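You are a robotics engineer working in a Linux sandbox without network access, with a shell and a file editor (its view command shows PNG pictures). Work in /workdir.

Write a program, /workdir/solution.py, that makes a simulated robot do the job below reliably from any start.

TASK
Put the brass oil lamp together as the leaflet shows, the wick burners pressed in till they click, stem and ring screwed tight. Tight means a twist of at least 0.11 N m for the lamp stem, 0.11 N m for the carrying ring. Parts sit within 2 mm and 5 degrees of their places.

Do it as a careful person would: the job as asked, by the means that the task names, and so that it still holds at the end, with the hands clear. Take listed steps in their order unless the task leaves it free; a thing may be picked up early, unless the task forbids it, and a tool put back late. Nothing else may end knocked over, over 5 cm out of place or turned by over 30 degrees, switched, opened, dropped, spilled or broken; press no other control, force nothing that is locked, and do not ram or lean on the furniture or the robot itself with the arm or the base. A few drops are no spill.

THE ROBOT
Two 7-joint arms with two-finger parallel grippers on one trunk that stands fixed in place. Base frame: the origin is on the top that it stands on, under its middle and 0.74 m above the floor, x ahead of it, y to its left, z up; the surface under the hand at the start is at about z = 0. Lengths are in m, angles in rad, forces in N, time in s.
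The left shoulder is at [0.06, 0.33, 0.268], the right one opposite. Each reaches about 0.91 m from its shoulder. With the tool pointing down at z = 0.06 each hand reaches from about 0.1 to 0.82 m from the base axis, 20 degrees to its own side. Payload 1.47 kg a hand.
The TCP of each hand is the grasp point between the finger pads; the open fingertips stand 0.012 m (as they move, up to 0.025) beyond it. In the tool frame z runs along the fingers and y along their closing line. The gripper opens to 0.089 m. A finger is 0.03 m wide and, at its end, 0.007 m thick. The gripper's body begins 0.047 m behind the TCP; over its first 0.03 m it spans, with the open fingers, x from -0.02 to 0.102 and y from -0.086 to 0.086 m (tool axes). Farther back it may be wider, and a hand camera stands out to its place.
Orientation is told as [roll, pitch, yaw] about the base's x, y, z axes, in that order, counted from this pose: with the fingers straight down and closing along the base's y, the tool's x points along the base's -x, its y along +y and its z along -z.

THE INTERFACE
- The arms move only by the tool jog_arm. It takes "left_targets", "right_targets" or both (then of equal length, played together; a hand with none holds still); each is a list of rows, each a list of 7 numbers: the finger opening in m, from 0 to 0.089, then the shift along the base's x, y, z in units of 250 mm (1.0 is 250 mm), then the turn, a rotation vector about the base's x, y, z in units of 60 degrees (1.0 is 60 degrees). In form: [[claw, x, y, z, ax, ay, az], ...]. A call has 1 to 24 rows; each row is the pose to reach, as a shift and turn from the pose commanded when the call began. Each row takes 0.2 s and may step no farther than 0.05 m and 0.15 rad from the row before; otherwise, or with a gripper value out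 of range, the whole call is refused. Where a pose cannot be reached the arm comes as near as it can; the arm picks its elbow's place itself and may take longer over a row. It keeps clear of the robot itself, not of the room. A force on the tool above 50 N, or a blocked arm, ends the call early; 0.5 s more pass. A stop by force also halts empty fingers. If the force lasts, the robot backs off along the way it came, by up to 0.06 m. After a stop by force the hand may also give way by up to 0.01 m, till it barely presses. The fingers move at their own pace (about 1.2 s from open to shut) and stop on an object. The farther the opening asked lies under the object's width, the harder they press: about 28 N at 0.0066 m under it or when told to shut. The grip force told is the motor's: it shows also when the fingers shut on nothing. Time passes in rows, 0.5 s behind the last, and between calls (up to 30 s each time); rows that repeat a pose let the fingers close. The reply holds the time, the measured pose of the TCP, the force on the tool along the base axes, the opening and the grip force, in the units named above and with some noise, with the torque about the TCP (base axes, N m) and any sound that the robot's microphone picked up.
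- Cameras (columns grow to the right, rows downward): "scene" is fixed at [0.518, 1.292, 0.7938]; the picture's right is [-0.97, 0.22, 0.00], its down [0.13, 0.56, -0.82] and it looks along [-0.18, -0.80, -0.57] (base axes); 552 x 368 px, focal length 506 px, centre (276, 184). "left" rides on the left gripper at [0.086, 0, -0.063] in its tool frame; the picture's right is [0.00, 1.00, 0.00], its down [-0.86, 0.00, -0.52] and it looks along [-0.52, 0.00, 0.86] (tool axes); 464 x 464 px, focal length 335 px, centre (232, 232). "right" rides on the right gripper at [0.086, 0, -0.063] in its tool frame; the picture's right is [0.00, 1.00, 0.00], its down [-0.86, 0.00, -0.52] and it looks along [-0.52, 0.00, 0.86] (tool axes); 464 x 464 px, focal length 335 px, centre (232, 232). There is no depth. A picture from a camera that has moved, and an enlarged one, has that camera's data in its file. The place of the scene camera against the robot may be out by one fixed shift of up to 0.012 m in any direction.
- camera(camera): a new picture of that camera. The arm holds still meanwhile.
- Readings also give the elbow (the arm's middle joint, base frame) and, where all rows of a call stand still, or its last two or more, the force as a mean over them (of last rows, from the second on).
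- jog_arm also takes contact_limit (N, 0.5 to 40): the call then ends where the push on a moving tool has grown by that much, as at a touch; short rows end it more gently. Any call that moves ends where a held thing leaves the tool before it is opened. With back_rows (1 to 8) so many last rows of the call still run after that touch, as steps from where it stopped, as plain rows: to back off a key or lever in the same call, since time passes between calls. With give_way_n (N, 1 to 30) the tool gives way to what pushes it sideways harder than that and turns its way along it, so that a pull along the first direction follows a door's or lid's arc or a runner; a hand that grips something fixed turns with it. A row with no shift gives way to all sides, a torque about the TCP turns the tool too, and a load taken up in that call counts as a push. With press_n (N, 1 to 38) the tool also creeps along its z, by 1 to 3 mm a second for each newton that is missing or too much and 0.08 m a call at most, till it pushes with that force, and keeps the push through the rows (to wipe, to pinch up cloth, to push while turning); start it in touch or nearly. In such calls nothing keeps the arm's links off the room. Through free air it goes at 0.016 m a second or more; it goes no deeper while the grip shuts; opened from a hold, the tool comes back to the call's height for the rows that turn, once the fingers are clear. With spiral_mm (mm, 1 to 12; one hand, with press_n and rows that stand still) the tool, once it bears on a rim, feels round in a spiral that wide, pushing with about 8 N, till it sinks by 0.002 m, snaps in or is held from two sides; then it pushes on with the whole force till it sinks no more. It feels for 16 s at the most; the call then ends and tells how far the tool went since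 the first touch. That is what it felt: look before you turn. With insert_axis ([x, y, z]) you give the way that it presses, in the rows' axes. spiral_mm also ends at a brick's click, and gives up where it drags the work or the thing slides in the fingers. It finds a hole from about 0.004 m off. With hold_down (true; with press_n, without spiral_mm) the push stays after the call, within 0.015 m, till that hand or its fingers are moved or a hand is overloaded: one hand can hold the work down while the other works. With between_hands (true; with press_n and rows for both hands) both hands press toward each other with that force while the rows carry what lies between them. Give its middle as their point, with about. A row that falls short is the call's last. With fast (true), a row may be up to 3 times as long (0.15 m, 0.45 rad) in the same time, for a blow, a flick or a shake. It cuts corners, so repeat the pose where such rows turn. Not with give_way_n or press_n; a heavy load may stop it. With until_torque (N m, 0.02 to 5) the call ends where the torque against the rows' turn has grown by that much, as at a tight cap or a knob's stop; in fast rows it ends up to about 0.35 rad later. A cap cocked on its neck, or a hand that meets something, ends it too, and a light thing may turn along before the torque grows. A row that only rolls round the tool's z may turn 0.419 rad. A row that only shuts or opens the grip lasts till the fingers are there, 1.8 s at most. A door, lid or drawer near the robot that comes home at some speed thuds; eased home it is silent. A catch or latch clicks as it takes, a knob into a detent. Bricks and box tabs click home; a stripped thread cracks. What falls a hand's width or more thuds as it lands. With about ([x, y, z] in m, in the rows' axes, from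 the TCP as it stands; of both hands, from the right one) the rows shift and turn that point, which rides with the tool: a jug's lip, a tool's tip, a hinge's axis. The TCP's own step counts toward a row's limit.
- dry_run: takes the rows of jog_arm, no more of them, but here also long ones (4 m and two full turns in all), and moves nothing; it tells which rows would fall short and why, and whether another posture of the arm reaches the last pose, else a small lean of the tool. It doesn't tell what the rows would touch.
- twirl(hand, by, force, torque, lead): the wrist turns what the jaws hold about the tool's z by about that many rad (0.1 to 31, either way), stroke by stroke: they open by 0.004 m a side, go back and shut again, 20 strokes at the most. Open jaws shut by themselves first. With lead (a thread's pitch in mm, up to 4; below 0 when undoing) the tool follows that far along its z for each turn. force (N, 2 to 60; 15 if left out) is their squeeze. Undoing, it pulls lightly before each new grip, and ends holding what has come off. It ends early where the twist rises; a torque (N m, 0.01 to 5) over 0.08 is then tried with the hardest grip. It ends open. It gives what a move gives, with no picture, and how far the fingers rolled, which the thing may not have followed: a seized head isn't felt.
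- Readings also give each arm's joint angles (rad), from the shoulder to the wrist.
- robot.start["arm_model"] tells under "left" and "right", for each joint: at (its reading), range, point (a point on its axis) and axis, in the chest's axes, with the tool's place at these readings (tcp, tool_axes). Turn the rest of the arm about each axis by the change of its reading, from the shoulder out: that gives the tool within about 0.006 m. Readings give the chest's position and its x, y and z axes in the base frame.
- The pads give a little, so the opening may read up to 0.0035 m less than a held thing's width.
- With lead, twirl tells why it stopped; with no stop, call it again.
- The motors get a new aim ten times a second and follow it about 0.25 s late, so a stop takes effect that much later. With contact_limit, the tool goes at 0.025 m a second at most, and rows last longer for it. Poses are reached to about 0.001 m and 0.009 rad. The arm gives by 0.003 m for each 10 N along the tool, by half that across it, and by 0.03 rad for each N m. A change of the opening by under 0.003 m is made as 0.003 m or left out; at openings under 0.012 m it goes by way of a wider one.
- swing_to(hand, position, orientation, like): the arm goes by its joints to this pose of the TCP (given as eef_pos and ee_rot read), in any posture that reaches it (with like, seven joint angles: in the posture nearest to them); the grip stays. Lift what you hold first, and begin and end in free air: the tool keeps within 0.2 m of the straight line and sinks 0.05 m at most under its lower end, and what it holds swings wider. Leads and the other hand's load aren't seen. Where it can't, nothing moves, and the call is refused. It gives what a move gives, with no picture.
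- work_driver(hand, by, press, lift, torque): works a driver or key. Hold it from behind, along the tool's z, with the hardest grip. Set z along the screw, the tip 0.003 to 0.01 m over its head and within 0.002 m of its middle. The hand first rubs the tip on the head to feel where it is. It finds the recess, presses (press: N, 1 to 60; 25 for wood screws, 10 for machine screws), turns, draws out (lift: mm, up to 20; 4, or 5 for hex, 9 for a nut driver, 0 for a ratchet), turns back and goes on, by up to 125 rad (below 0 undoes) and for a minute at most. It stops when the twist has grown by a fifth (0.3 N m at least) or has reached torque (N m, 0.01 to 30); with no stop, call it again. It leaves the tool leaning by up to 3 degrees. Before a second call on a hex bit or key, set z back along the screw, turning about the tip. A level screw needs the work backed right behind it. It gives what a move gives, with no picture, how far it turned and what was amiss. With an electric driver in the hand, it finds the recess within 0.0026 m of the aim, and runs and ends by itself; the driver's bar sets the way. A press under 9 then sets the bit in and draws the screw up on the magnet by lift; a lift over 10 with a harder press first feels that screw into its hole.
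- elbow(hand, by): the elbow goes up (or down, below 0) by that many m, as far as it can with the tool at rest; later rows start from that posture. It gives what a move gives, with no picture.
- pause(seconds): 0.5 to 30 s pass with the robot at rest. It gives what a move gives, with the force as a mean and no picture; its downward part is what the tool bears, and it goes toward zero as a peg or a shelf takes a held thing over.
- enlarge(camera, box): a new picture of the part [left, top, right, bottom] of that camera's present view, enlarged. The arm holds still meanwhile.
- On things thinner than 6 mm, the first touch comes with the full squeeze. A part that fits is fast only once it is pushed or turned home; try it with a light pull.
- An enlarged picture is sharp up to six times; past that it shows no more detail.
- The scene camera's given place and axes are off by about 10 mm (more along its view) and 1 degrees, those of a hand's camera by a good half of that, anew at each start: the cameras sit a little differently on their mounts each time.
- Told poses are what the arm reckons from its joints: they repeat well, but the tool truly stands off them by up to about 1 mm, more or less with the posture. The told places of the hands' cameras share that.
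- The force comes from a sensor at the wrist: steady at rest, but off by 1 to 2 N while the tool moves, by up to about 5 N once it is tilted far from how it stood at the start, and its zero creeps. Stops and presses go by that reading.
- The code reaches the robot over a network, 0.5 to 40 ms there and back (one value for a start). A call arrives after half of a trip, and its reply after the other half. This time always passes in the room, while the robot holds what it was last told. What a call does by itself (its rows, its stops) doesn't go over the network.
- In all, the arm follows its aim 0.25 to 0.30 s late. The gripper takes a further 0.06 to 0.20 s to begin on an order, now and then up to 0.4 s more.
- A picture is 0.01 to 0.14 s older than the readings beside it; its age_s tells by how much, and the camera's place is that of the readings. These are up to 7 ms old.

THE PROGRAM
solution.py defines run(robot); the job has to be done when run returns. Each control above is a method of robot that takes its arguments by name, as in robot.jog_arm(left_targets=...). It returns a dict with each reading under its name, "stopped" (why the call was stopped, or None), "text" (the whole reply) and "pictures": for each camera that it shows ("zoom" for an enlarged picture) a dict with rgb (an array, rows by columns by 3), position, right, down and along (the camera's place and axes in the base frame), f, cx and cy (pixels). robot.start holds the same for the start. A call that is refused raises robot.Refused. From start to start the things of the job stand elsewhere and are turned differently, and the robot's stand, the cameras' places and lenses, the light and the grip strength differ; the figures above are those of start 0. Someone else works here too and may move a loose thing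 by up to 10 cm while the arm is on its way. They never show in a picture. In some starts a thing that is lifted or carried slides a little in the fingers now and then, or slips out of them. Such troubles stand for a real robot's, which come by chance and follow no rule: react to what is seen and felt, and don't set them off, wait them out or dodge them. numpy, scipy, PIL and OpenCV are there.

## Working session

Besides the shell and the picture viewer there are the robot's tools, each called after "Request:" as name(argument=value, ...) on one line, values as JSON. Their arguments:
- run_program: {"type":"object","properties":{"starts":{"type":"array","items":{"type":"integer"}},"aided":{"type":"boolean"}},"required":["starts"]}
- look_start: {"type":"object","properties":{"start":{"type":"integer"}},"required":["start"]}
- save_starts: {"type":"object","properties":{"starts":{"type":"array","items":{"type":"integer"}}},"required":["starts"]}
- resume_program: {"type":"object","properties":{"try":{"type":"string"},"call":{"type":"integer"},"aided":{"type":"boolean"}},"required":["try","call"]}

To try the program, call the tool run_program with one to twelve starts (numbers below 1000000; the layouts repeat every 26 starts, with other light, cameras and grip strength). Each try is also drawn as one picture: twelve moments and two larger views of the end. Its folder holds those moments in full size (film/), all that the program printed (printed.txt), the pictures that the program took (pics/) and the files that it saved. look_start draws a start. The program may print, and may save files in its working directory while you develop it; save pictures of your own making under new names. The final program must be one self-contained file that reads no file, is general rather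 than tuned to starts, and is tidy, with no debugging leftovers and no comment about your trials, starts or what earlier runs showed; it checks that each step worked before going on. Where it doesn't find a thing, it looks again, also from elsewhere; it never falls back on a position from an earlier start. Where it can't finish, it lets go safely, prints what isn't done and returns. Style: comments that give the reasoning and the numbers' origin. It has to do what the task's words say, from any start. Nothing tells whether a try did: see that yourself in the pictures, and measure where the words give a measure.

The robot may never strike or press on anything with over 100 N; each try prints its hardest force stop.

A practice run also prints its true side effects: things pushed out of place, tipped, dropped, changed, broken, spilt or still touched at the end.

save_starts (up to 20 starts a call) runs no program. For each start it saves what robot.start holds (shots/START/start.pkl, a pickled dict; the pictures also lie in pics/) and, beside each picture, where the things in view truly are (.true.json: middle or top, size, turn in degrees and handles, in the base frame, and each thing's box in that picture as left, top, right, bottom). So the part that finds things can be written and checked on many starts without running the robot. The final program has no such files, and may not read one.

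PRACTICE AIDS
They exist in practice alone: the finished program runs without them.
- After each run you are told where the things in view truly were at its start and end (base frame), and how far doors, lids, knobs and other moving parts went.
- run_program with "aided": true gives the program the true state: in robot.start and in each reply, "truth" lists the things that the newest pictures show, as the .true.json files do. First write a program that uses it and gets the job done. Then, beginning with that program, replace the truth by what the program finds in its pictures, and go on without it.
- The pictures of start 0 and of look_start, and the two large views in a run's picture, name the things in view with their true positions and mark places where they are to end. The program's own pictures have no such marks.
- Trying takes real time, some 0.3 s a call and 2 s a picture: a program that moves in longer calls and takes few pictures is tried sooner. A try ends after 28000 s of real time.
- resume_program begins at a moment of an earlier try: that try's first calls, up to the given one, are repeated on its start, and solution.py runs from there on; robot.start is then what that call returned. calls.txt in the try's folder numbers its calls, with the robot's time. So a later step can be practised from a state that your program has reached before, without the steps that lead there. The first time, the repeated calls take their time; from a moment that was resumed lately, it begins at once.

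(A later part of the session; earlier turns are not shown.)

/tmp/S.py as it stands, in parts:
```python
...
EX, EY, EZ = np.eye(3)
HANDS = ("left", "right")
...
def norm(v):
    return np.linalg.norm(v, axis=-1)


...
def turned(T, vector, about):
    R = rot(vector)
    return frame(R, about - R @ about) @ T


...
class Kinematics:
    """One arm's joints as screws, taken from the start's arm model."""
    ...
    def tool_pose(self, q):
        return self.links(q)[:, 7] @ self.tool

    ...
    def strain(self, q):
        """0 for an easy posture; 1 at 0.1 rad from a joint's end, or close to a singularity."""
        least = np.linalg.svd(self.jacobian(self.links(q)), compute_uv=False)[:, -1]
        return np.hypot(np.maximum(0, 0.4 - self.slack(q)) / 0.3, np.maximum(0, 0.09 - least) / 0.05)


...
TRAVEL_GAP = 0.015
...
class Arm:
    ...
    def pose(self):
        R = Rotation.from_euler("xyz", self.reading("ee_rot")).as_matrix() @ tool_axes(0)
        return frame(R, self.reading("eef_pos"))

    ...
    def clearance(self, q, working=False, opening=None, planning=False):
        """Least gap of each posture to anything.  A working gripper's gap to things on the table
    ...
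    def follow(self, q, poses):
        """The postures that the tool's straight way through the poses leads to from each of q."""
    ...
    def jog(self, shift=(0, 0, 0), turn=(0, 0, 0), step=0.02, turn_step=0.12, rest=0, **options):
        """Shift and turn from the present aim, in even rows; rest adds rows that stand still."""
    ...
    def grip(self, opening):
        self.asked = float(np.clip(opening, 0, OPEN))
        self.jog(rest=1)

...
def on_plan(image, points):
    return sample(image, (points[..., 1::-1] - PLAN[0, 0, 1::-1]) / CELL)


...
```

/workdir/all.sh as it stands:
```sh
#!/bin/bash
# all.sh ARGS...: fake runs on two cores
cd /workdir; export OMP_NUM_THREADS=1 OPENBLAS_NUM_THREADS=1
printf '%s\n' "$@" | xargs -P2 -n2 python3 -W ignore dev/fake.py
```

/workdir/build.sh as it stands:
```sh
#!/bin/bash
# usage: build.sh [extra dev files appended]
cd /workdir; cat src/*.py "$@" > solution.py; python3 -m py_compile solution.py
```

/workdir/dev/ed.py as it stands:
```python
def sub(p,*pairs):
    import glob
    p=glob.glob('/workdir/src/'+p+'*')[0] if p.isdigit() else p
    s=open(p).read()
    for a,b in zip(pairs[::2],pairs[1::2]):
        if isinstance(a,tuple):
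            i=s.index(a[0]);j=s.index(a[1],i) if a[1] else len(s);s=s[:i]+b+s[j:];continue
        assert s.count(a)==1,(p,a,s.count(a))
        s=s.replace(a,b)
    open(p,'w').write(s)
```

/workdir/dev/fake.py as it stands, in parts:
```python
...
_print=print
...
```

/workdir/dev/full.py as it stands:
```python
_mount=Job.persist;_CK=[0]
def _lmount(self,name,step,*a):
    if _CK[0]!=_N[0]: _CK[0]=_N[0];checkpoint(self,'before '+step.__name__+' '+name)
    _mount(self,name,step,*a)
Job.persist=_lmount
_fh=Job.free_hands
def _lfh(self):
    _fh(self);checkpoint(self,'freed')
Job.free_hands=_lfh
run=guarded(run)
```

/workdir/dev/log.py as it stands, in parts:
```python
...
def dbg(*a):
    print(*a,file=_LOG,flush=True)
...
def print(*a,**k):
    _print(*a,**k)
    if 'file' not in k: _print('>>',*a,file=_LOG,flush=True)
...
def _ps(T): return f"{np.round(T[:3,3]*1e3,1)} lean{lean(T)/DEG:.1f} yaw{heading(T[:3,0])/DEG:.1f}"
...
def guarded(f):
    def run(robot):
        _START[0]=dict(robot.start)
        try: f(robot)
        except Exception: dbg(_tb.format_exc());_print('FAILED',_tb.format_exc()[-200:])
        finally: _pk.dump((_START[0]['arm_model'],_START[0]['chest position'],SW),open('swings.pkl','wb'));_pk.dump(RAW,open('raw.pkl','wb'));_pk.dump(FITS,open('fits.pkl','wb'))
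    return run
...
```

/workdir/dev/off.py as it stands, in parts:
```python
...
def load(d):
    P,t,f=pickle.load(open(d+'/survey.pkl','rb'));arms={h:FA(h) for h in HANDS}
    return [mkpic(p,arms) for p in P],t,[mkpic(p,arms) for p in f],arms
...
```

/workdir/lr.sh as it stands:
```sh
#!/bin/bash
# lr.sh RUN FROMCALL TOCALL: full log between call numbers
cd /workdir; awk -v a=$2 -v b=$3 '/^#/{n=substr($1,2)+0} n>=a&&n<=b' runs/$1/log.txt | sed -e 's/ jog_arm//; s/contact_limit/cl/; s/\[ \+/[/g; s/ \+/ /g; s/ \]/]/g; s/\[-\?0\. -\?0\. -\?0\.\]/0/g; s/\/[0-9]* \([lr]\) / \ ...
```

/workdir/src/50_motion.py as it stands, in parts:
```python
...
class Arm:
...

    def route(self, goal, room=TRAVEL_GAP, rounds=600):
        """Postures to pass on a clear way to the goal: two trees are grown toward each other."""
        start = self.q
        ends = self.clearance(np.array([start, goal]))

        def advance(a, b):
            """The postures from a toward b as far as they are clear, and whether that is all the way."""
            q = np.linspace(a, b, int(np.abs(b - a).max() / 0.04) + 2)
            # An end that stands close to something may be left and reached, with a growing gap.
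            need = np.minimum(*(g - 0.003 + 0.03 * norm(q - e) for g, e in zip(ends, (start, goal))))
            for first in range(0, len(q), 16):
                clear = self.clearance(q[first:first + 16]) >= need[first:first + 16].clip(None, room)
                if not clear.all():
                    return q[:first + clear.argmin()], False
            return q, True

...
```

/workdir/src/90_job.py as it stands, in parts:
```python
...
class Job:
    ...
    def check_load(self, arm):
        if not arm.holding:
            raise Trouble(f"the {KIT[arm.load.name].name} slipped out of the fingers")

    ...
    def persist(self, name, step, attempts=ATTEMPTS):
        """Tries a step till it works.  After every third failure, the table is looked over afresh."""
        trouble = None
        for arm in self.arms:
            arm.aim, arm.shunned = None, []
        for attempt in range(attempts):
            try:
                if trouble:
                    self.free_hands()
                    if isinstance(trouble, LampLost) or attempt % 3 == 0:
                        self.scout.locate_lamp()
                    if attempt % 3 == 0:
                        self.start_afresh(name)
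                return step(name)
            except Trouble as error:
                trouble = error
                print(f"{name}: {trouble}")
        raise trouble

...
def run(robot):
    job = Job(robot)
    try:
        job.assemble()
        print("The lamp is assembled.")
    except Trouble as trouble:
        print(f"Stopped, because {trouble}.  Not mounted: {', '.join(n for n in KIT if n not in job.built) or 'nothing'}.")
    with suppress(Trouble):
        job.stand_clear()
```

```bash
cd /workdir; grep -h -B2 "left the tool" runs/0*/log.txt | grep "^#" | cut -c1-150; grep -h ">>" runs/0[2-4]*/log.txt | sed 's/[0-9]\+/N/g' | sort | uniq -c | sort -rn | head -40
```

```text
#598 t1130/1332 l jog_arm 3x w0.009 [-0.  -0.  -1.5] [0. 0. 0.] -> [373.7 189.2 191.8] F [-5.1  2.  16.9] M [0.05 0.26 0.03] w10.8/1N hardest press of
#599 t1132/1335 l jog_arm 3x w0.009 [-0.  -0.  -1.5] [0. 0. 0.] -> [373.7 189.6 190. ] F [-6.4  3.4 17.7] M [0.09 0.25 0.04] w14.4/3N heard: snap hard
#600 t1133/1337 l jog_arm 14x w0.009 [ 0.  0. 40.] [0. 0. 0.] -> [373.  189.5 194.4] F [ 0.3  0.4 -0.9] M [-0.04  0.06  0.03] w11.2/0N hardest press o
#415 t711/922 l jog_arm 3x w0.009 [-0.  -0.  -1.5] [0. 0. 0.] -> [ 140.9 -152.2  191.1] F [-3.1  1.  18.1] M [0.03 0.   0.01] w10.8/1N
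#416 t713/925 l jog_arm 3x w0.009 [-0.  -0.  -1.5] [0. 0. 0.] -> [ 140.3 -152.9  191.5] F [-4.8  2.9 23.1] M [ 0.15 -0.05  0.02] w5.2/26N heard: snap
#417 t714/928 l jog_arm 14x w0.009 [ 0.  0. 40.] [0. 0. 0.] -> [ 142.4 -150.3  192.2] F [-0.7 -0.4  1.8] M [ 0.06 -0.08  0.02] w8.8/0N stopped in row 
#812 t1365/1787 l swing_to -> [229.8  94.8 456.9] F [-0.8  0.2 -0.9] M [-0.11 -0.09  0.09] w22.4/0N dq1.23 stopped (right hand): the held thing left t
#491 t799/968 l jog_arm 1x w0.006 [ 0.  0. 20.] [0. 0. 0.] contact_limit=15 -> [575.  560.5  65.2] F [ 0.3  0.1 -0.8] M [-0.01  0.03  0.  ] w15.7/23N
#492 t801/971 l jog_arm 6x w0.006 [ 0.  0. 70.] [0. 0. 0.] -> [575.3 560.5 135.8] F [ 0.4  0.2 -0.9] M [-0.01  0.05  0.  ] w15.7/23N
#493 t803/973 l swing_to -> [379.7 413.4 336.3] F [ 0.2 -0.3  1.3] M [0.05 0.03 0.01] w6.7/0N dq0.46 heard: thud stopped (left hand): the held thing l
#449 t723/920 r jog_arm 1x w0.004 [ 0.  0. 20.] [0. 0. 0.] contact_limit=15 -> [153.7 225.   50.2] F [-0.2  0.3  0.1] M [-0.06  0.   -0.01] w13.9/26N 
#450 t725/922 r jog_arm 8x w0.004 [ 0.  0. 90.] [0. 0. 0.] -> [153.7 225.2 139.8] F [ 0.1  0.2 -0.1] M [-0.04  0.03  0.  ] w13.9/26N stops so far: 1
#451 t727/924 r swing_to -> [225.2 246.7 346.1] F [-0.4  0.9  5.3] M [-0.2   0.25 -0.13] w3.2/0N dq0.57 heard: thud stops so far: 1 stopped (right han
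#626 t998/1237 r jog_arm 4x w0.026 [-0.  -0.  -5.3] [0. 0. 0.] contact_limit=4 -> [112.8 122.9  33.7] F [0.8 0.1 0.6] M [ 0.03  0.18 -0.03] w26.0/0N s
#627 t999/1237 r pause seconds=0.5 -> [112.8 122.9  33.9] F [0.6 0.  0.7] M [ 0.05  0.15 -0.02] w26.0/0N stops so far: 1
#628 t1002/1239 r jog_arm 2x w0.006 [0. 0. 0.] [0. 0. 0.] -> [113.  123.5  34.3] F [-0.7  0.2  2.5] M [ 0.07  0.16 -0.02] w11.2/2N stops so far: 1 sto
#629 t1003/1241 r jog_arm 9x w0.006 [  0.   0. 100.] [0. 0. 0.] -> [113.2 123.1  51.2] F [0.7 0.3 0.6] M [ 0.03  0.16 -0.05] w2.4/0N stops so far: 1 s
#266 t426/825 r jog_arm 2x w0.048 [0. 0. 0.] [0. 0. 0.] -> [284.2   0.3  41.6] F [0.3 0.  0.4] M [0.02 0.01 0.  ] w58.1/25N
#267 t428/828 r jog_arm 1x w0.048 [ 0.  0. 20.] [0. 0. 0.] contact_limit=15 -> [283.6   0.6  61.4] F [-0.2  0.3 -1.9] M [-0.05 -0.02  0.01] w58.1/25N
#268 t429/831 r jog_arm 6x w0.048 [ 0.  0. 70.] [0. 0. 0.] -> [283.5   0.6 113.5] F [-0.3  0.2 -0.2] M [-0.03 -0.04  0.01] w48.1/0N stopped in row 5 (
#562 t853/1510 l jog_arm 2x w0.006 [0. 0. 0.] [0. 0. 0.] -> [601.8 314.6  45.3] F [ 0.9  0.2 -0.1] M [-0.02  0.17 -0.02] w15.9/26N
#563 t855/1515 l jog_arm 1x w0.006 [ 0.  0. 20.] [0. 0. 0.] contact_limit=15 -> [601.8 314.9  65.4] F [ 1.3  0.1 -0.5] M [-0.03  0.22 -0.01] w15.9/26N
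#564 t856/1518 l jog_arm 6x w0.006 [ 0.  0. 70.] [0. 0. 0.] -> [602.  314.4 133.5] F [ 1.5 -0.3  0.5] M [ 0.03  0.24 -0.02] w5.9/0N stopped in row 6 (
#654 t983/1703 l jog_arm 2x w0.008 [0. 0. 0.] [0. 0. 0.] -> [308.  552.   42.5] F [ 1.  -0.5 -0.2] M [ 0.01  0.08 -0.02] w18.1/26N
#655 t984/1704 l jog_arm 1x w0.008 [ 0.  0. 20.] [0. 0. 0.] contact_limit=15 -> [308.  551.6  62.6] F [ 0.7 -0.2 -1.1] M [-0.02  0.05 -0.03] w18.1/26N
#656 t986/1706 l jog_arm 6x w0.008 [ 0.  0. 70.] [0. 0. 0.] -> [307.5 551.8 120.8] F [ 0.8 -0.7 -1. ] M [ 0.03  0.05 -0.01] w8.1/0N stopped in row 6 (
     19 >> burner N: the right arm cannot go there
     17 >> ring: there is no way to take the carrying ring
     17 >> burner N: there is no way to take the wick burner
     16 >> burner N: there is no place to look from
     16 >> burner N: the wick burner was not found
     11 >> The lamp is assembled.
      9 >> shield: there is no way to take the light shield
      8 >> burner N: no hand gets there
      8 >> burner N moved
      6 >> burner N: the right arm was stopped: stopped (right hand): the force on the tool passed its limit at N N (the readings are from after the stop); the commanded pose is now the measured one
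      5 >> ring: the lamp is not where it was
      4 >> burner N: the wick burner is not as expected
      4 >> burner N: the right arm fell short by N mm
      4 >> burner N: the left arm cannot go there
      3 >> ring: there is no place to look from
      3 >> ring the right arm refused swing_to: it found no way there; nothing moved
      3 >> burner N the right arm refused swing_to: it found no way there; nothing moved
      2 >> ring moved
      2 >> font moved
      2 >> burner N: the right arm was stopped: stopped (right hand): the arm was blocked; the commanded pose is now the measured one
      2 >> burner N: the left arm fell short by N mm
      2 >> burner N: the fingers closed to N mm on the wick burner
      2 >> bead: the glazed bead is not as expected
      2 >> [ N.N  N.N  N.N  N.N -N.N  N.N -N.N ] [N.N N.N N.N] [ N.N -N.N -N.N  N.N  -N.N  N.N -N.N]
      2 >> Stopped, because there is no way to take the carrying ring.  Not mounted: ring.
      1 >> {'stopped': None, 'text': "right hand would fall short: row N, N, N, N, N (row N: the arm would meet the robot's body; short by N.N m and N.N rad; no clear posture reaches the last pose from here)", 'right hand would fall short': "row N, N, N, N, N (row N: the arm would meet the robot's body; short by N.N m and N.N rad; no clear posture reaches the last pose from here)"} N.N
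      1 >> stem: the right arm was stopped: stopped (right hand): the arm was blocked (upper arm on something outside); the commanded pose is now the measured one
      1 >> stem: the right arm was stopped: stopped (right hand): the arm was blocked (hand on something outside); the commanded pose is now the measured one
      1 >> stem: the lamp stem is not screwed down
      1 >> shield: the light shield slipped out of the fingers
      1 >> shield: the light shield jammed on the stem
      1 >> shield: the light shield is no longer where it was
      1 >> ring: the left arm was stopped: stopped (right hand): the held thing left the tool; the commanded pose is now the measured one
      1 >> ring: the fingers closed to N mm on the carrying ring
      1 >> ring: the carrying ring is not on its place
      1 >> ring the carrying ring was not found
      1 >> lid: the left arm was stopped: stopped (left hand): the held thing left the tool; the commanded pose is now the measured one
      1 >> lid: the font lid slipped out of the fingers
      1 >> lid: the font lid does not sit right
      1 >> lid: the fingers closed to N mm on the font lid
```

```bash
cd /workdir && grep -E "CHECKPOINT|>>" runs/041_start129/log.txt | tail -8; grep -n "before screw_on_ring" -A95 runs/041_start129/log.txt | grep -E "::|>>|enlarge" | cut -c1-220
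```

```text
CHECKPOINT before screw_on_ring ring 632
>> ring: the lamp is not where it was
CHECKPOINT freed 668
>> ring: the lamp is not where it was
CHECKPOINT freed 693
CHECKPOINT before check_shield shield 810
>> The lamp is assembled.
CHECKPOINT freed 820
761-#634 r enlarge
763-#636 r enlarge
764-  :: recognise ring q0.99 [315 373] [129.8 -75.2   9. ] lean95.2 yaw0.4 [0s]
765-  :: plan ring c4.5 l w44/44 pitch -5>90 roll -0 [11. 20.] [2s]
771-#642 l enlarge
785-#656 l enlarge
787-#658 r enlarge
788-  :: first_good F54 lamp stem q0.00 [] [468.1 186.1  40. ] lean0.0 yaw-36.3 moved [0. 0. 0.] [0. 0. 0.] [0s]
789-  :: first_good F55 carrying ring q0.99 [344 279] [468.7 186.  263.5] lean0.9 yaw135.1 moved [ 0.6  0.7 -0.9] [-0.8 -0.3  0.1] [0s]
792-#661 r enlarge
793-  :: first_good F56 lamp stem q0.00 [] [468.1 186.1  40. ] lean0.0 yaw-36.3 moved [0. 0. 0.] [0. 0. 0.] [0s]
794-  :: first_good F57 carrying ring q0.99 [347 284 324] [468.8 185.7 263.5] lean0.9 yaw135.1 moved [ 0.6  0.3 -0.9] [-0.7 -0.3  0. ] [0s]
800-#667 r enlarge
801-  :: first_good F58 lamp stem q0.46 [11  1 24] [478.1 186.3  40. ] lean0.0 yaw-36.3 moved [10.   0.2 -0. ] [ 0.  0. -0.] [0s]
802-  :: first_good F59 carrying ring q0.99 [346 282 325 124] [468.9 185.4 263.9] lean0.8 yaw135.1 moved [ 0.7 -0.  -0.5] [-0.7 -0.3  0. ] [0s]
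803->> ring: the lamp is not where it was
811-#674 r enlarge
816-#679 r enlarge
817-  :: recognise foot q0.96 [346 264] [468.4 185.7   0. ] lean0.0 yaw161.3 [0s]
825-#686 l enlarge
827-#688 r enlarge
828-  :: first_good F60 lamp stem q0.94 [15] [465.1 184.7  40.3] lean0.0 yaw-36.3 moved [-3.2 -1.   0.3] [0. 0. 0.] [0s]
829-  :: first_good F61 carrying ring q0.98 [337 270] [468.1 186.6 263.6] lean0.9 yaw-14.9 moved [ 0.7 -0.1 -0.9] [0.7 0.2 0.1] [0s]
831-#690 r enlarge
832-  :: first_good F62 lamp stem q0.57 [15  2] [464.1 184.3  40.5] lean0.0 yaw-36.3 moved [-4.2 -1.4  0.5] [0. 0. 0.] [0s]
833-  :: first_good F63 carrying ring q0.99 [334 271 313] [467.9 187.3 263.5] lean0.9 yaw-14.9 moved [ 0.6  0.6 -0.9] [0.8 0.3 0.1] [0s]
835-#692 r enlarge
836-  :: first_good F64 lamp stem q0.57 [15  2] [464.1 184.3  40.5] lean0.0 yaw-36.3 moved [-4.2 -1.4  0.5] [0. 0. 0.] [0s]
837-  :: first_good F65 carrying ring q0.99 [336 273 314 317] [468.  187.5 263.5] lean0.9 yaw-15.0 moved [ 0.6  0.8 -1. ] [0.8 0.3 0. ] [0s]
838->> ring: the lamp is not where it was
842-#695 r enlarge
846-#699 r enlarge
847-  :: recognise foot q0.94 [348 304] [467.3 185.7   0.5] lean0.6 yaw171.3 [0s]
852-#704 l enlarge
854-#706 r enlarge
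```

```bash
cd /workdir && ./lr.sh 041_start129 640 668 | cut -c1-150 | grep -v "::"| tail -20; ./lr.sh 041_start129 700 760 | cut -c1-170 | grep -E "::|enlarge|swing"; sed -n 1,278p src/60_picture.py; cat src/75_looking.py
```

```text
#657 t967 r swing_to -> [399.4 66.4 484.] F [-0.5 0.5 -0.1] w20.8/0N dq0.04
#658 r enlarge
  F54 lamp stem q0.00 [] [468.1 186.1 40.] lean0.0 yaw-36.3 moved 0 0 [0s]
  F55 carrying ring q0.99 [344 279] [468.7 186. 263.5] lean0.9 yaw135.1 moved [0.6 0.7 -0.9] [-0.8 -0.3 0.1] [0s]
#659 t976 r swing_to -> [530.1 73.8 413.2] F [-0.1 0.4 -0.1] w20.8/0N dq0.05
#660 t978 r swing_to -> [365.7 149. 500.1] F [-0.2 0.3 0.2] w20.8/0N dq0.15
#661 r enlarge
  F56 lamp stem q0.00 [] [468.1 186.1 40.] lean0.0 yaw-36.3 moved 0 0 [0s]
  F57 carrying ring q0.99 [347 284 324] [468.8 185.7 263.5] lean0.9 yaw135.1 moved [0.6 0.3 -0.9] [-0.7 -0.3 0.] [0s]
#662 t983 r swing_to -> [385.5 -30.5 521.3] F [-0.4 0.7 0.1] w20.8/0N dq0.05
#663 t985 r swing_to -> [244. -146.7 408.4] F [-0.4 0.6 0.2] w20.8/0N dq0.00
#664 t989 r swing_to -> [-104. -233.3 336.8] F [-0.4 0.6 -0.2] w20.8/0N dq0.02
#665 t991 r swing_to -> [-284.4 -279. 296.8] F [-0.3 0.6 0.3] w20.8/0N dq0.10
#666 t993 r swing_to -> [-127.9 186.2 344.9] F [-0.3 0.6 -0.3] w20.8/0N dq0.06
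#667 r enlarge
  F58 lamp stem q0.46 [11 1 24] [478.1 186.3 40.] lean0.0 yaw-36.3 moved [10. 0.2 -0.] 0 [0s]
  F59 carrying ring q0.99 [346 282 325 124] [468.9 185.4 263.9] lean0.8 yaw135.1 moved [0.7 -0. -0.5] [-0.7 -0.3 0.] [0s]
>> ring: the lamp is not where it was
#668 t995 l 2x w0.034 [0. 0. 20.] 0 -> [453.5 171.5 309.5] F [-0.6 -1.1 -0.9] w43.9/24N
CHECKPOINT freed 668
#700 t1059 r swing_to -> [351.6 144.6 370.3] F [-0.3 0.8 0.1] w20.8/0N dq0.05
#701 t1061 r swing_to -> [243.4 -146.3 407.6] F [0. 0.7 0.3] w20.8/0N dq0.02
#702 t1062 l swing_to -> [467. 205.8 306.3] F [-0.9 1.4 -1.5] w43.9/24N dq0.03
#704 l enlarge
#705 t1067 r swing_to -> [373.8 108.5 371.4] F [-0.1 0.7 0.2] w20.8/0N dq0.04
#706 r enlarge
#707 t1073 r swing_to -> [477.9 119.7 413.5] F [-0.3 0.7 0.] w20.8/0N dq0.03
#708 r enlarge
#709 t1079 r swing_to -> [373.1 108.6 371.2] F [-0.1 0.8 0.2] w20.8/0N dq0.04
#710 t1082 r swing_to -> [409. -21.9 509.9] F [-0.1 0.8 0.2] w20.8/0N dq0.02
#711 t1086 r swing_to -> [450.8 96.8 399.1] F [-0.2 0.3 0.2] w20.8/0N dq0.03
#712 r enlarge
 :: measure [467.3 186.2 265.4] lean0.6 yaw-0.2 lamp [468.6 185. 40.] lean0.0 yaw-36.3 [2s]
#720 t1098 r swing_to -> [243.8 -147. 408.1] F [-0.5 0.7 0.4] w20.8/0N dq0.01
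#721 t1100 l swing_to -> [525. 407.9 477.2] F [-0.4 0.7 -0.7] w29.7/0N dq0.00
#722 t1102 l swing_to -> [306.8 281.6 286.8] F [0.1 1.6 -0.8] w29.7/0N dq0.02
#723 t1104 l swing_to -> [469. 184.2 357.5] F [-0.3 -0.1 -0.2] w29.7/0N dq0.04
#724 l enlarge
#725 t1107 r swing_to -> [339.3 138.4 337.6] F [-0.4 0.6 0.4] w20.8/0N dq0.01
#726 r enlarge
 :: measure [468.5 185.8 238.3] lean0.4 yaw-0.4 lamp [468.8 185.6 162.] lean0.0 yaw-121.8 [1s]
 :: inspect 4.3 mm high [1s]
#731 t1116 r swing_to -> [243.6 -146.3 408.] F [-0.2 0.6 0.3] w20.8/0N dq0.02
# ---------------------------------------------------------------- pictures

def chroma(rgb):
    """Log ratios red to green and green to blue, which do not depend on the exposure."""
    logs = np.log(rgb + 12.0)      # the offset keeps the grain of dark places small
    return logs[..., 0] - logs[..., 1], logs[..., 1] - logs[..., 2]


def sample(image, uv, outside=0):
    flat = np.clip(uv, -5, 5000).astype(np.float32).reshape(-1, 2)
    padded = np.vstack([flat, np.zeros((1000 - len(flat) % 1000, 2), np.float32)]).reshape(-1, 1000, 2)
    values = cv2.remap(image, padded, None, cv2.INTER_LINEAR, borderValue=outside)
    return values.reshape(-1, *image.shape[2:])[:len(flat)].reshape(uv.shape[:-1] + image.shape[2:])


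def fill_hull(canvas, uv, value):
    hull = cv2.convexHull(np.clip(uv, -2e4, 2e4).astype(np.float32))
    cv2.fillConvexPoly(canvas, np.round(hull * 16).astype(np.int32), value, shift=4)


class Picture:
    """One picture of a hand camera, with a map of how much each pixel looks like each material."""

    def __init__(self, data, arm):
        self.rgb = cv2.GaussianBlur(np.asarray(data["rgb"], np.float32), (0, 0), 0.7)
        self.f, self.centre = data["f"], np.array([data["cx"], data["cy"]]) - 0.5
        self.told = frame(rot(rotvec(np.c_[data["right"], data["down"], data["along"]])), data["position"])
        self.arm, self._mount, self._camera = arm, None, None
        self.cover = np.full(self.rgb.shape[:2], 9, np.float32)     # depth of what blocks the view
        for ball in np.vstack([POST] + [a.body()[:len(ARM_BALLS)] for a in (arm, arm.other)]):
            self.block(ball[:3] + 0.9 * ball[3] * unit(grid(*[(-1, -0.3, 0.3, 1)] * 3)))
        for _, corners in arm.world.stand:
            self.block(corners)
        self.block_boxes(arm.pose, hand_boxes(arm.width)[:8])
        self.block_boxes(arm.other.pose, hand_boxes(arm.other.width))
        self.classify()

    def classify(self):
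        """Thresholds lie between the clusters in (red/green, green/blue): table (0.19, 0.12),
        boards (0.33, 0.27), brass (0.25, above 0.5), copper (above 0.45, up to 1.3 times that), bead (below 0)."""
        rgb = self.rgb * self.arm.white
        red, yellow = chroma(rgb)
        wood = (red > 0.11) & (red < 0.45) & (yellow < red + 0.02) & (self.cover > 5)
        shade = np.median(rgb[..., 1][wood]) + 5 if wood.mean() > 0.02 else 85
        r, g, b = np.moveaxis(rgb / min(shade, 100), -1, 0)
        brass = ramp(yellow - red, 0.08, 0.26) * ramp(yellow, 0.3, 0.48)
        ruddy = 1 - brass * ramp(yellow - 1.35 * red, 0.01, 0.17)      # between the two clusters, it may be either metal
        copper = np.max([ramp(red, 0.44, 0.56), ramp(red + yellow, 0.8, 0.95), ramp(r - g, 0.55, 0.8)], 0) * ruddy
        # Polished copper mirrors the lamps.  Unlike white paint or a window, such a glaring patch
        # has a warm rim and does not run out of the picture.
        glare = ramp(r, 2.1, 2.45)
        patches = ndimage.label(cv2.dilate(glare, np.ones((5, 5))) > 0)[0]
        rim = np.bincount(patches.ravel(), ((g < 2.3) * (np.maximum(copper, brass) - 0.08)).ravel())
        rim[np.r_[patches[0], patches[-1], patches[:, 0], patches[:, -1]]] = 0
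        glare *= rim[patches] > 0
        pale = ramp(b, 1.1, 1.5) * ramp(-red, -0.15, -0.09) * ramp(red, -0.12, -0.05)
        self.maps = {"brass": brass, "copper": np.maximum(copper, glare * ruddy), "dull copper": copper,
                     "pale": pale, "steel": pale, "blue": ramp(-red - yellow, 0.05, 0.4),
                     "board": ramp(yellow, 0.15, 0.24) * ramp(red, 0.2, 0.27) * ramp(g, 0.75, 0.95),
                     "wood": ramp(red, 0.08, 0.14) * ramp(red - yellow, -0.06, 0)}
        self.maps = {name: np.uint8(255 * m) for name, m in self.maps.items()}

    @property
    def camera(self):
        if self._mount is not self.arm.mount:
            self._mount = self.arm.mount
            self._camera = self.told @ frame(rot(self._mount[3:]), self._mount[:3])
        return self._camera

    def project(self, points):
        local = (points - self.camera[:3, 3]) @ self.camera[:3, :3]
        depth = local[..., 2]
        return self.centre + self.f * local[..., :2] / np.maximum(depth, 0.004)[..., None], depth

    def block(self, corners, depth=None):
        """Notes a convex body that hides what lies behind it."""
        uv, depths = self.project(corners)
        if depths.max() > 0.02:
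            mask = np.zeros(self.cover.shape, np.uint8)
            fill_hull(mask, uv[depths > 0.004], 1)
            np.minimum(self.cover, depth or depths.mean(), out=self.cover, where=mask > 0)

    def block_boxes(self, tool, boxes):
        """Fingers are close to what they hold, so their depth is worked out for each pixel."""
        view = inv(tool) @ self.camera
        for box in boxes:
            uv, depths = self.project(apply(tool, box_corners(box)))
            if depths.min() > 0.004:
                mask = np.zeros(self.cover.shape, np.uint8)
                fill_hull(mask, uv, 1)
                v, u = np.nonzero(mask)
                rays = np.c_[(np.c_[u, v] - self.centre) / self.f, np.ones(len(u))] @ view[:3, :3].T
                self.cover[v, u] = np.minimum(self.cover[v, u], box_entry(box, view[:3, 3], rays))

    def sees(self, points):
        uv, depth = self.project(points)
        return (depth > 0.03) & (sample(self.cover, np.round(uv)) > depth)

    def shows(self, material, points):
        return sample(self.maps[material], self.project(points)[0]) / 255

    def project_pieces(self, pieces, T):
        cuts = np.cumsum([len(points) for _, points in pieces])[:-1]
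        world = apply(T, np.vstack([points for _, points in pieces]))
        return np.split(self.project(world)[0], cuts), np.split(world, cuts)

    def outline(self, pieces, T, others=()):
        """Points on the model's outline: place in space, outward normal in the picture, colour.
        Left out are those that the other pieces hide, or back with the same colour."""
        uvs, worlds = self.project_pieces(pieces, T)
        low = np.maximum(np.min([uv.min(0) for uv in uvs], 0), 0) - 3
        span = (np.minimum(np.max([uv.max(0) for uv in uvs], 0), self.cover.shape[::-1]) + 3 - low).max()
        scale = 400 / max(span, 10)
        canvas = np.zeros((400, 400), np.uint8)
        points, normals, colours = [], [], []
        for (colour, _), uv, world in zip(pieces, uvs, worlds):
            uv = (uv - low) * scale
            fill_hull(canvas, uv, 255)
            ring = cv2.convexHull(uv.astype(np.float32), returnPoints=False)[:, 0]
            ring = np.r_[ring, ring[0]]
            sides = np.diff(uv[ring], axis=0)
            along = np.r_[0, np.cumsum(norm(sides))]
            where = np.interp(np.arange(2, along[-1], max(6, scale, along[-1] / 400)), along, np.arange(len(ring)))
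            side, share = where.astype(int), (where % 1)[:, None]
            points.append(world[ring[side]] + share * (world[ring[side + 1]] - world[ring[side]]))
            normals.append(unit(sides[side][:, ::-1] * [1, -1]))
            colours += [colour] * len(side)
        points, normals, colours = np.vstack(points), np.vstack(normals), np.array(colours, str)
        at, depth = self.project(points)
        beside = (at - low) * scale + 2.5 * normals
        # Steel mirrors its surroundings and has no colour to go by.
        keep = (sample(canvas, beside, 255) == 0) & self.sees(points) & (colours != "steel")
        if others:
            for (colour, _), uv, world in zip(others, *self.project_pieces(others, np.eye(4))):
                uv = (uv - low) * scale
                if (uv.max(0) > 0).all() and (uv.min(0) < 400).all():
                    canvas[:] = 0
                    fill_hull(canvas, uv, 255)
                    behind = (colours != colour) & (self.project(world.mean(0))[1] > depth + 0.008)
                    keep &= behind | (sample(canvas, beside) == 0)
        return points[keep], normals[keep], colours[keep]

    def edges(self, pieces, T, reach, others=()):
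        """Looks across the outline, within reach, for the place where each colour ends.
        Gives the points, their outward directions in space, the offsets (m) and how plain each is."""
        points, normals, colours = self.outline(pieces, T, others)
        if not len(points):
            return points, points, np.zeros(0), np.zeros(0)
        uv, depth = self.project(points)
        span = max(reach * self.f / np.median(depth), 2.0)
        step = max(span / 14, 0.7)
        n = int(span / step) + 5
        offsets = np.arange(-n, n + 1) * step
        lines = uv[:, None] + offsets[:, None] * normals[:, None]
        coloured = np.zeros(lines.shape[:2])
        for colour in set(colours) - {"pale"}:
            coloured[colours == colour] = sample(self.maps[colour], lines[colours == colour]) / 255
        across = np.array([1, 1, 1, 1, 0, -1, -1, -1, -1]) / 4
        rgb = sample(self.rgb, lines)
        # A sharp step in brightness counts for a little where the colour tells nothing: before a background
        # of like colour, in deep shade, and on the wick, which is darker than a window and lighter than the table.
        likely = np.maximum(np.maximum(coloured, (colours == "pale")[:, None]), ramp(-rgb.max(2), -70, -45))
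        contrast = norm(ndimage.correlate1d(np.log(rgb + 12), across, axis=1))
        faint = 0.35 * ndimage.correlate1d(likely, across.clip(0), axis=1) * ramp(contrast, 0.2, 0.45)
        fall = np.maximum(ndimage.correlate1d(coloured, across, axis=1), faint)
        slope = norm(np.gradient(rgb, axis=1))
        free = ndimage.minimum_filter1d(sample(self.cover, np.round(lines)), 5, axis=1) > depth[:, None] - 0.004
        merit = fall * np.sqrt(slope) * free * np.exp(-0.7 * (offsets / span) ** 2)
        k, rows = merit[:, 4:-4].argmax(1) + 4, np.arange(len(uv))
        plain = ramp((fall * free)[rows, k], 0.15, 0.5)
        k += slope[rows[:, None], k[:, None] + [-1, 0, 1]].argmax(1) - 1
        a, b, c = (slope[rows, k + i] for i in (-1, 0, 1))
        pixels = offsets[k] + step * np.clip(0.5 * (a - c) / np.minimum(a - 2 * b + c, -1e-6), -0.6, 0.6)
        local = np.c_[normals, -((uv - self.centre) * normals).sum(1) / self.f]
        found = points, local @ self.camera[:3, :3].T, pixels * depth / self.f, plain
        lit = rgb[:, n - 4:n + 5].max((1, 2)) > 30       # a shaded edge before a black finger tells nothing
        return [column[free[:, n] & (lit | (plain > 0.5))] for column in found]


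# ---------------------------------------------------------------- fitting models to pictures

def freedom(shift, turn, axes=np.eye(3)):
    """Stiffness that holds a fit to its first guess: spreads in mm and degrees along the axes."""
    spread = np.r_[np.broadcast_to(shift, 3) * MM, np.broadcast_to(turn, 3) * DEG]
    both = np.kron(np.eye(2), axes)
    return both @ np.diag(spread ** -2.0) @ both.T


ON_TABLE = freedom((20, 20, 0.05), (0.02, 0.02, 20))
ANYHOW = freedom(10, 15)
MOUNT_PRIOR = freedom(6, 0.6)       # as the robot's data sheet gives it
ARM_ERROR = 0.5 * MM                # spread of the tool's true place about the told one


class Fit:
    """A model whose pose is being fitted, among other pieces that stay where they are.
    quality is the share of its outline that lies on edges, support the number of such points in each
    picture; spread is how uncertain the pivot's place is against that of the last model fitted with it."""

    def __init__(self, pieces, pose, stiffness, others=(), pivot=None):
        self.pieces, self.pose, self.stiffness, self.others = pieces, pose, stiffness, others
        self.pivot = np.vstack([points for _, points in pieces]).mean(0) if pivot is None else pivot
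        self.moved, self.quality, self.support, self.spread = np.zeros(6), 0.0, {}, np.inf


def refine(fits, pictures, reaches=(6, 5, 4, 3, 2, 1.4, 1, 0.7), calibrate=False, anchor=None):
    """Gauss-Newton on all outlines in all pictures, with edges sought within shrinking reaches (mm).
    Each picture may shift by the arm's error, except the anchor: the poses then come out as the arm
    in that posture reckons them.  With calibrate, the cameras' mounts are unknowns too."""
    mounts = 6 * len(fits)
    size = mounts + 12 + 4 * len(pictures)
    slips = np.zeros((len(pictures), 4))        # each picture's shift, and by how many pixels blur swells things
    arms = {p.arm.hand: p.arm for p in pictures}
    for reach in np.array(reaches) * MM:
        H, g = np.zeros((size, size)), np.zeros(size)

        def prior(at, stiffness, value):
            H[at:at + len(value), at:at + len(value)] += stiffness
            g[at:at + len(value)] -= stiffness @ value

        for i, hand in enumerate(HANDS):
            if calibrate and hand in arms:
                prior(mounts + 6 * i, MOUNT_PRIOR, arms[hand].mount)
            else:
                prior(mounts + 6 * i, 1e16 * np.eye(6), np.zeros(6))
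        for j, slip in enumerate(slips):
            spread = np.array([1e-6 if pictures[j] is anchor else ARM_ERROR] * 3 + [0.3])
            prior(mounts + 12 + 4 * j, np.diag(spread ** -2.0), slip)
        for i, fit in enumerate(fits):
            prior(6 * i, fit.stiffness, fit.moved)
            pivot = apply(fit.pose, fit.pivot)
            fit.support, count = {}, 0
            for j, picture in enumerate(pictures):
                if not picture.sees(apply(fit.pose, np.vstack([p[::6] for _, p in fit.pieces]))).any():
                    continue
                points, out, offset, plain = picture.edges(fit.pieces, shifted(fit.pose, slips[j, :3]), reach, fit.others)
                if len(points) < 12:
                    continue
                C = picture.camera
                pixel = norm(pivot - C[:3, 3]) / picture.f
                offset -= pixel * slips[j, 3]
                fit.support[picture] = np.sum((plain > 0.3) & (np.abs(offset) < max(0.6 * MM, pixel)))
                count += len(points)
                J = np.c_[out, np.cross(points - pivot, out),
                          -out @ C[:3, :3], -np.cross(points - C[:3, 3], out) @ C[:3, :3], out, np.full(len(out), pixel)]
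                # Neighbouring points err alike, so a picture counts as 40 of them at most.
                weight = (plain / (1 + (offset / max(reach / 2.5, 0.7 * pixel)) ** 2) ** 2
                          * min(1, 40 / len(points)) / max(0.12 * MM, 0.3 * pixel) ** 2)
                m, s = mounts + 6 * HANDS.index(picture.arm.hand), mounts + 12 + 4 * j
                at = np.r_[6 * i:6 * i + 6, m:m + 6, s:s + 4]
                H[np.ix_(at, at)] += J.T @ (J * weight[:, None])
                g[at] += J.T @ (weight * offset)
            fit.quality = sum(fit.support.values()) / max(count, 1)
        step = np.linalg.solve(H, g)
        for i, fit in enumerate(fits):
            d = step[6 * i:6 * i + 6]
            fit.pose = shifted(turned(fit.pose, d[3:], apply(fit.pose, fit.pivot)), d[:3])
            fit.moved = fit.moved + d
        for i, hand in enumerate(HANDS):
            if calibrate and hand in arms:
                arms[hand].mount = arms[hand].mount + step[mounts + 6 * i:mounts + 6 * i + 6]
        slips += step[mounts + 12:].reshape(-1, 4)
    for i, fit in enumerate(fits[:-1]):
        apart = np.eye(3, size, 6 * i) - np.eye(3, size, mounts - 6)
        fit.spread = np.sqrt(np.linalg.eigvalsh(apart[:2] @ np.linalg.solve(H, apart[:2].T)).max())
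    return fits[0]


def any_way_up(shape):
    """Directions all round the part, some 20 degrees apart, leaving out those that look alike."""
    ups = []
    for polar in np.arange(0, 181, 20 if shape.fold else 15) * DEG:
        count = max(1, round(16 * np.sin(polar) / shape.fold)) if shape.fold else 1
        for around in np.arange(count) * 2 * np.pi / (count * max(shape.fold, 1)):
            ups.append(np.sin(polar) * level(around - np.pi / 2) + np.cos(polar) * EZ)
    return ups


# ---------------------------------------------------------------- taking pictures

CAMERA_AT = np.array([0.086, 0, -0.063])       # in the tool frame
CAMERA_SLANT = np.arctan2(0.52, 0.86)


def snap(arm, points=None, margin=0.012):
    """A picture with the hand's camera, enlarged to the given points if there are any."""
    if points is not None:
        points = (thinned(points, 0.006)[:, None] + margin * np.vstack([np.eye(3), -np.eye(3)])).reshape(-1, 3)
        local = apply(inv(arm.pose @ arm.camera @ frame(rot(arm.mount[3:]), arm.mount[:3])), points)
        uv = np.clip(arm.size / 2 + arm.f * local[:, :2] / np.maximum(local[:, 2:], 0.02), 0, arm.size)
        half = np.clip(0.5 * np.ptp(uv, axis=0).max() + 6, arm.size / 11, arm.size / 2)
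        centre = np.clip((uv.min(0) + uv.max(0)) / 2, half, arm.size - half)
        box = np.r_[centre - half, centre + half].round().clip(0, arm.size)
        data = arm.call("enlarge", camera=arm.hand, box=box.tolist())["pictures"]["zoom"]
    else:
        data = arm.call("camera", camera=arm.hand)["pictures"][arm.hand]
    picture = Picture(data, arm)
    hide_leaflet(picture, arm.world)
    return picture


def viewing_pose(point, yaw, slant, distance):
    """The tool pose that shows the point a little above the picture's middle, clear of the fingers;
    slant is the angle of the line of sight from straight down."""
    R = tool_axes(yaw, CAMERA_SLANT - slant - 8 * DEG)
    eye = point - distance * (np.sin(slant) * level(yaw) - np.cos(slant) * EZ)
    return frame(R, eye - R @ CAMERA_AT)


def visible_share(eye, points, balls, tool=None, boxes=()):
    """How many of the points neither the balls nor a gripper hide from the eye."""
    rays, centres = points - eye, balls[:, :3] - eye
    close = norm(np.cross(centres, unit(rays.mean(0)))) < norm(rays - rays.mean(0)).max() + balls[:, 3]
    centres, radii = centres[close], balls[close, 3:]
    abreast = centres @ unit(rays).T
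    along = np.clip(abreast, 0, norm(rays))
    seen = ((centres ** 2).sum(1)[:, None] - 2 * along * abreast + along ** 2 > radii ** 2).all(0)
    for box in boxes:
        seen &= box_entry(box, (eye - tool[:3, 3]) @ tool[:3, :3], rays @ tool[:3, :3]) > 1
    return seen.mean()


def parallax(earlier, ray):
    """What a line of sight adds to an earlier one.  After a side view of upright things, only going
    round them helps."""
    return norm(np.cross(earlier, ray) * (earlier[2] ** 2, earlier[2] ** 2, 1))


def viewing_postures(arms, subjects, distances, slants, earlier):
    """(cost, arm, posture) for seeing all the clouds of points, from another side than the earlier
    pictures did."""
    points = np.vstack(subjects)
    middle = (points.min(0) + points.max(0)) / 2
    things = arms[0].world.tree().data
    things = things[(norm(things - middle) < 0.4) & (things[:, 2] > points[:, 2].min())]
    things = things[cKDTree(points).query(things, distance_upper_bound=0.02)[0] > 0.008]
    fixed = np.vstack([POST, np.c_[things, np.full(len(things), 0.005)]])
    subjects = [s[::len(s) // 30 + 1] for s in subjects]

    def sight_cost(T, balls, *gripper):
        eye = apply(T, CAMERA_AT)
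        seen = min(visible_share(eye, s, balls, *gripper) for s in subjects)
        apart = min([parallax(unit(p.camera[:3, 3] - middle), unit(eye - middle)) for p in earlier] + [0.8])
        return 5 * (1 - seen) + 6 * (0.8 - apart) + 6 * (apart < 0.15) + 5 * norm(eye - middle) if seen > 0.25 else np.inf

    poses = [viewing_pose(middle, yaw * DEG, slant * DEG, d) for yaw, slant, d in grid(range(0, 360, 20), slants, distances)]
    hopes = np.array([sight_cost(T, fixed) for T in poses])      # what a view costs at the least
    order = np.argsort(hopes)[:np.isfinite(hopes).sum()]
    options = [(arm.distaste(arm.q), arm, arm.q) for arm in arms if in_view(arm, points, slants)]
    ranked = []
    for batch in np.array_split(order, len(order) // 30 + 1):
        if not len(batch) or sum(r[0] < hopes[batch[0]] + 1.5 for r in ranked) >= 3:
            break
        for arm in arms:
            costs, q = arm.best_postures([[poses[i]] for i in batch], arm.width)
            options += [(cost + 0.6 + 0.15 * norm(p - arm.q), arm, p) for cost, p in zip(costs, q[:, 0]) if np.isfinite(cost)]
        while options:
            cost, arm, posture = options.pop()
            if arm.clearance(posture, planning=True)[0] > 0.02:
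                balls = np.vstack([fixed, arm.body(posture)[:len(ARM_BALLS)], arm.other.body()[:len(ARM_BALLS)]])
                cost += sight_cost(arm.kin.tool_pose(posture)[0], balls, arm.other.pose, hand_boxes(arm.other.width))
                ranked += [(cost + 0.5 * (arm.clearance(posture)[0] < 0.02), arm, posture)] * int(np.isfinite(cost))
    return sorted(ranked, key=lambda r: r[0])


def in_view(arm, points, slants):
    """Whether the points are in the picture as it is, above the fingers, and seen from a fitting height."""
    view = arm.pose @ arm.camera
    x, y, depth = apply(inv(view), points).T
    slant = np.arccos(unit(view[:3, 3] - points.mean(0))[2]) / DEG
    return ((np.abs(x) < 0.55 * depth) & (np.abs(y + 0.23 * depth) < 0.33 * depth)).all() \
        and min(slants) - 12 < slant < max(slants) + 12


def look(arms, subjects, slants, earlier=(), margin=0.012):
    """One of the arms goes to where it sees the subjects best, and takes a picture of them.  Where no
    near place is any good, a far one does, since the picture can be enlarged."""
    points = np.vstack(subjects)
    near = 0.17 + 0.55 * min(np.ptp(points, axis=0).max() + 2 * margin, 0.3)
    wider = np.linspace(max(min(slants) - 20, 0), min(max(slants) + 15, 88), 6)
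    failed = []
    for more, angles, worst in (((0, 0.1), slants, 7), ((0, 0.1, 0.2, 0.32, 0.45), wider, np.inf)):
        for cost, arm, posture in viewing_postures(arms, subjects, near + np.array(more), angles, earlier):
            if cost < worst and len(failed) < 6 and all(norm((posture - q) * JOINT_WEIGHTS) > 0.7 for q in failed):
                with suppress(NoWay):
                    arm.travel([posture])
                    return snap(arm, points, margin)
                failed.append(posture)
                arm.shun()
    raise NoWay("there is no place to look from")
```

```bash
cd /workdir && export OMP_NUM_THREADS=1 OPENBLAS_NUM_THREADS=1; cat > dev/carry.py <<'E'
exec(open('/workdir/dev/fake.py').read().split("if __name__")[0])
import re
for r in sys.argv[1:]:
    model,chest,SW=pickle.load(open(f'{r}/swings.pkl','rb'))
    kin={h:Kinematics(model[h],np.array(chest)) for h in HANDS}
    f=sorted(glob.glob(r+'/state_*.pkl'),key=lambda f:int(f.split('_')[-1][:-4]))[0];top=pickle.load(open(f,'rb'))['world']['top']
    top=cv2.morphologyEx(top,cv2.MORPH_CLOSE,np.ones((45,45)))
    held={int(m[1]) for m in re.finditer(r'#(\d+) .* swing_to .*/(\d+)N',open(r+'/log.txt').read()) if int(m[2])>15}
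    out=[];last=-9
    for s in SW:
        if s['n'] in held and s['control']=='swing_to' and s['q1'] is not None and s['w']>.002:
            p=kin[s['hand']].tool_pose(np.linspace(s['q0'],s['q1'],20))[:,:3,3]
            if s['n']!=last+1: out.append([0,0,0,0])
            last=s['n'];o=out[-1];o[0]=max(o[0],p[:,2].max());o[1]+=s['dt'];o[2]+=s['dt']*(on_plan(top,p)==0).mean();o[3]+=1
    _print(r[-8:],' '.join(f'z{a*100:.0f}/{b:.0f}s'+(f'/OFF{c:.1f}' if c else '') for a,b,c,n in out))
E
python3 -W ignore dev/carry.py runs/041_*
```

```text
start104 z31/4s z28/2s z35/4s z56/4s z31/5s z25/4s z22/3s z41/14s z33/2s
start105 z55/7s z28/3s z31/10s z32/2s z24/3s z33/5s z28/3s z45/4s z42/8s/OFF0.9 z32/4s z47/20s/OFF8.3
start108 z17/5s z29/2s z32/2s z32/2s z28/4s z25/6s z20/4s z22/7s z37/4s z31/4s z20/3s z32/5s
start113 z29/2s z31/3s z32/6s z24/6s z38/7s z44/6s z33/3s z30/7s/OFF0.4 z36/5s/OFF0.5
start116 z28/2s z32/2s z39/4s z42/4s z46/5s z35/10s z41/11s/OFF1.9 z43/6s z36/7s z36/6s
start120 z31/2s z47/3s z36/7s z35/7s z27/5s z23/8s z42/3s z41/6s z30/10s z29/6s
start126 z31/2s z32/2s z33/2s z34/6s z25/4s z29/10s z33/2s z31/6s z34/6s
start129 z28/2s z38/3s z39/5s z22/4s z25/4s z22/3s z11/2s z41/4s z33/3s z47/5s z34/6s z44/11s z31/1s
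```

```bash
cd /workdir && export OMP_NUM_THREADS=1 OPENBLAS_NUM_THREADS=1; cat > /tmp/e.py <<'E'
exec(open('dev/ed.py').read())
sub('50','''    def route(self, goal, room=TRAVEL_GAP, rounds=600):
        """Postures to pass on a clear way to the goal: two trees are grown toward each other."""
        start = self.q
        ends = self.clearance(np.array([start, goal]))
''','''    def over_table(self, q):
        return on_plan(self.world.top, self.kin.tool_pose(q)[:, :3, 3]) > 0

    def route(self, goal, room=TRAVEL_GAP, rounds=600, over_table=False):
        """Postures to pass on a clear way to the goal: two trees are grown toward each other.
        A load is kept over the table if that can be done."""
        start = self.q
        if self.load and not over_table and self.over_table([start, goal]).all():
            with suppress(NoWay):
                return self.route(goal, room, rounds // 2, True)
        ends = self.clearance(np.array([start, goal]))
''',
'''                if not clear.all():
''','''                if over_table:
                    clear &= self.over_table(q[first:first + 16])
                if not clear.all():
''')
sub('90','''            except Trouble as error:
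                trouble = error
''','''            except (Trouble, ValueError) as error:       # a fit to pictures that show nothing may have no solution
                trouble = error
''',
'''    except Trouble as trouble:
        print(f"Stopped''','''    except (Trouble, ValueError) as trouble:
        print(f"Stopped''')
E
python3 /tmp/e.py; cat > dev/gremlin.py <<'E'
# practice only: lets parts fall once, to exercise the recovery
_pick0=Job.pick;_fell=set()
def _gpick(self,name,plan):
    arm=_pick0(self,name,plan)
    rng=np.random.default_rng(int(abs(arm.q).sum()*1e4))
    if name not in _fell and name not in('burner 2','burner 3'):
        _fell.add(name)
        if name not in('stem','bead'):
            arm.jog(rng.uniform(0.03,.09)*EZ,contact_limit=5)
            for _ in range(20):
                v=arm.pose[:3,1]*rng.uniform(-1.5,1.5)+np.r_[rng.normal(0,.4,2),0]
                q,good=arm.follow(arm.q[None],[turned(arm.pose,v*s,arm.pose[:3,3])[None] for s in np.linspace(.1,1,10)])
                if norm(v)>.6 and good[0] and arm.clearance(q[0]).min()>.02 and arm.kin.strain(q[0]).max()<1:
                    arm.jog(turn=v);break
        dbg('GREMLIN',name,_ps(arm.pose@arm.load.grip))
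        a=arm.asked;arm.grip(min(.089,arm.width+.03));arm.grip(a);self.check_load(arm)
    return arm
Job.pick=_gpick
ATTEMPTS=6;Job.persist=lambda s,n,st,a=6:_lmount(s,n,st,a)
E
./build.sh; python3 dev/undef.py; ./all.sh 1 12 16 0 | cut -c1-300; sed -i "s/_pk.dump(RAW,open('raw.pkl','wb'))/[_pk.dump(RAW[i:i+50],open(f'raw{i\/\/50}.pkl','wb')) for i in range(0,len(RAW),50)]/" dev/log.py; grep -n "raw.pkl" dev/*.py | cut -c1-170; df -h /workdir | tail -1; ./build.sh dev/log.py dev/full.py dev/gremlin.py
```

```text
unused globals {'CUP_TOP', 'run', 'CUP_RADIUS'}
unused methods []
unused attrs set()
16 ok 109s sw159 [9248, 13, 2] !! burner 2: there is no place to look from; burner 3 c6.9 r w14 p0>-90 r0; ring STAGE c5.8 r w11 p-33>-33 r3
1 ok 120s sw215 [6187, 6, 0] burner 1 STAGE c3.0 r w14 p-23>-23 r0; burner 2 STAGE c2.7 l w33 p-0>-0 r0; burner 3 c6.1 l w14 p53>-38 r0
0 ok 72s sw167 [1910, 1, 8] burner 2 STAGE c2.3 r w33 p-0>-0 r0; ring STAGE c3.7 l w16 p55>55 r0
12 ok 72s sw201 [5210, 4, 3] burner 3 STAGE c6.0 r w33 p52>52 r0
dev/boards.py:6:    if not glob.glob(d+'/raw.pkl'): print(s,'no raw');continue
dev/e4.py:47:      _pk.dump(RAW,open('raw.pkl','wb'))
dev/off.py:28:    for r in pickle.load(open(d+'/raw.pkl','rb')):
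dev/pics.py:3:R=[r for r in pickle.load(open(f'/workdir/runs/{sys.argv[1]}/raw.pkl','rb')) if int(sys.argv[2])<=r['n']<=int(sys.argv[3])];s=int((sys.argv[4:]+[240])[0])
/dev/vda        252G  4.2G   78G   6% /
```

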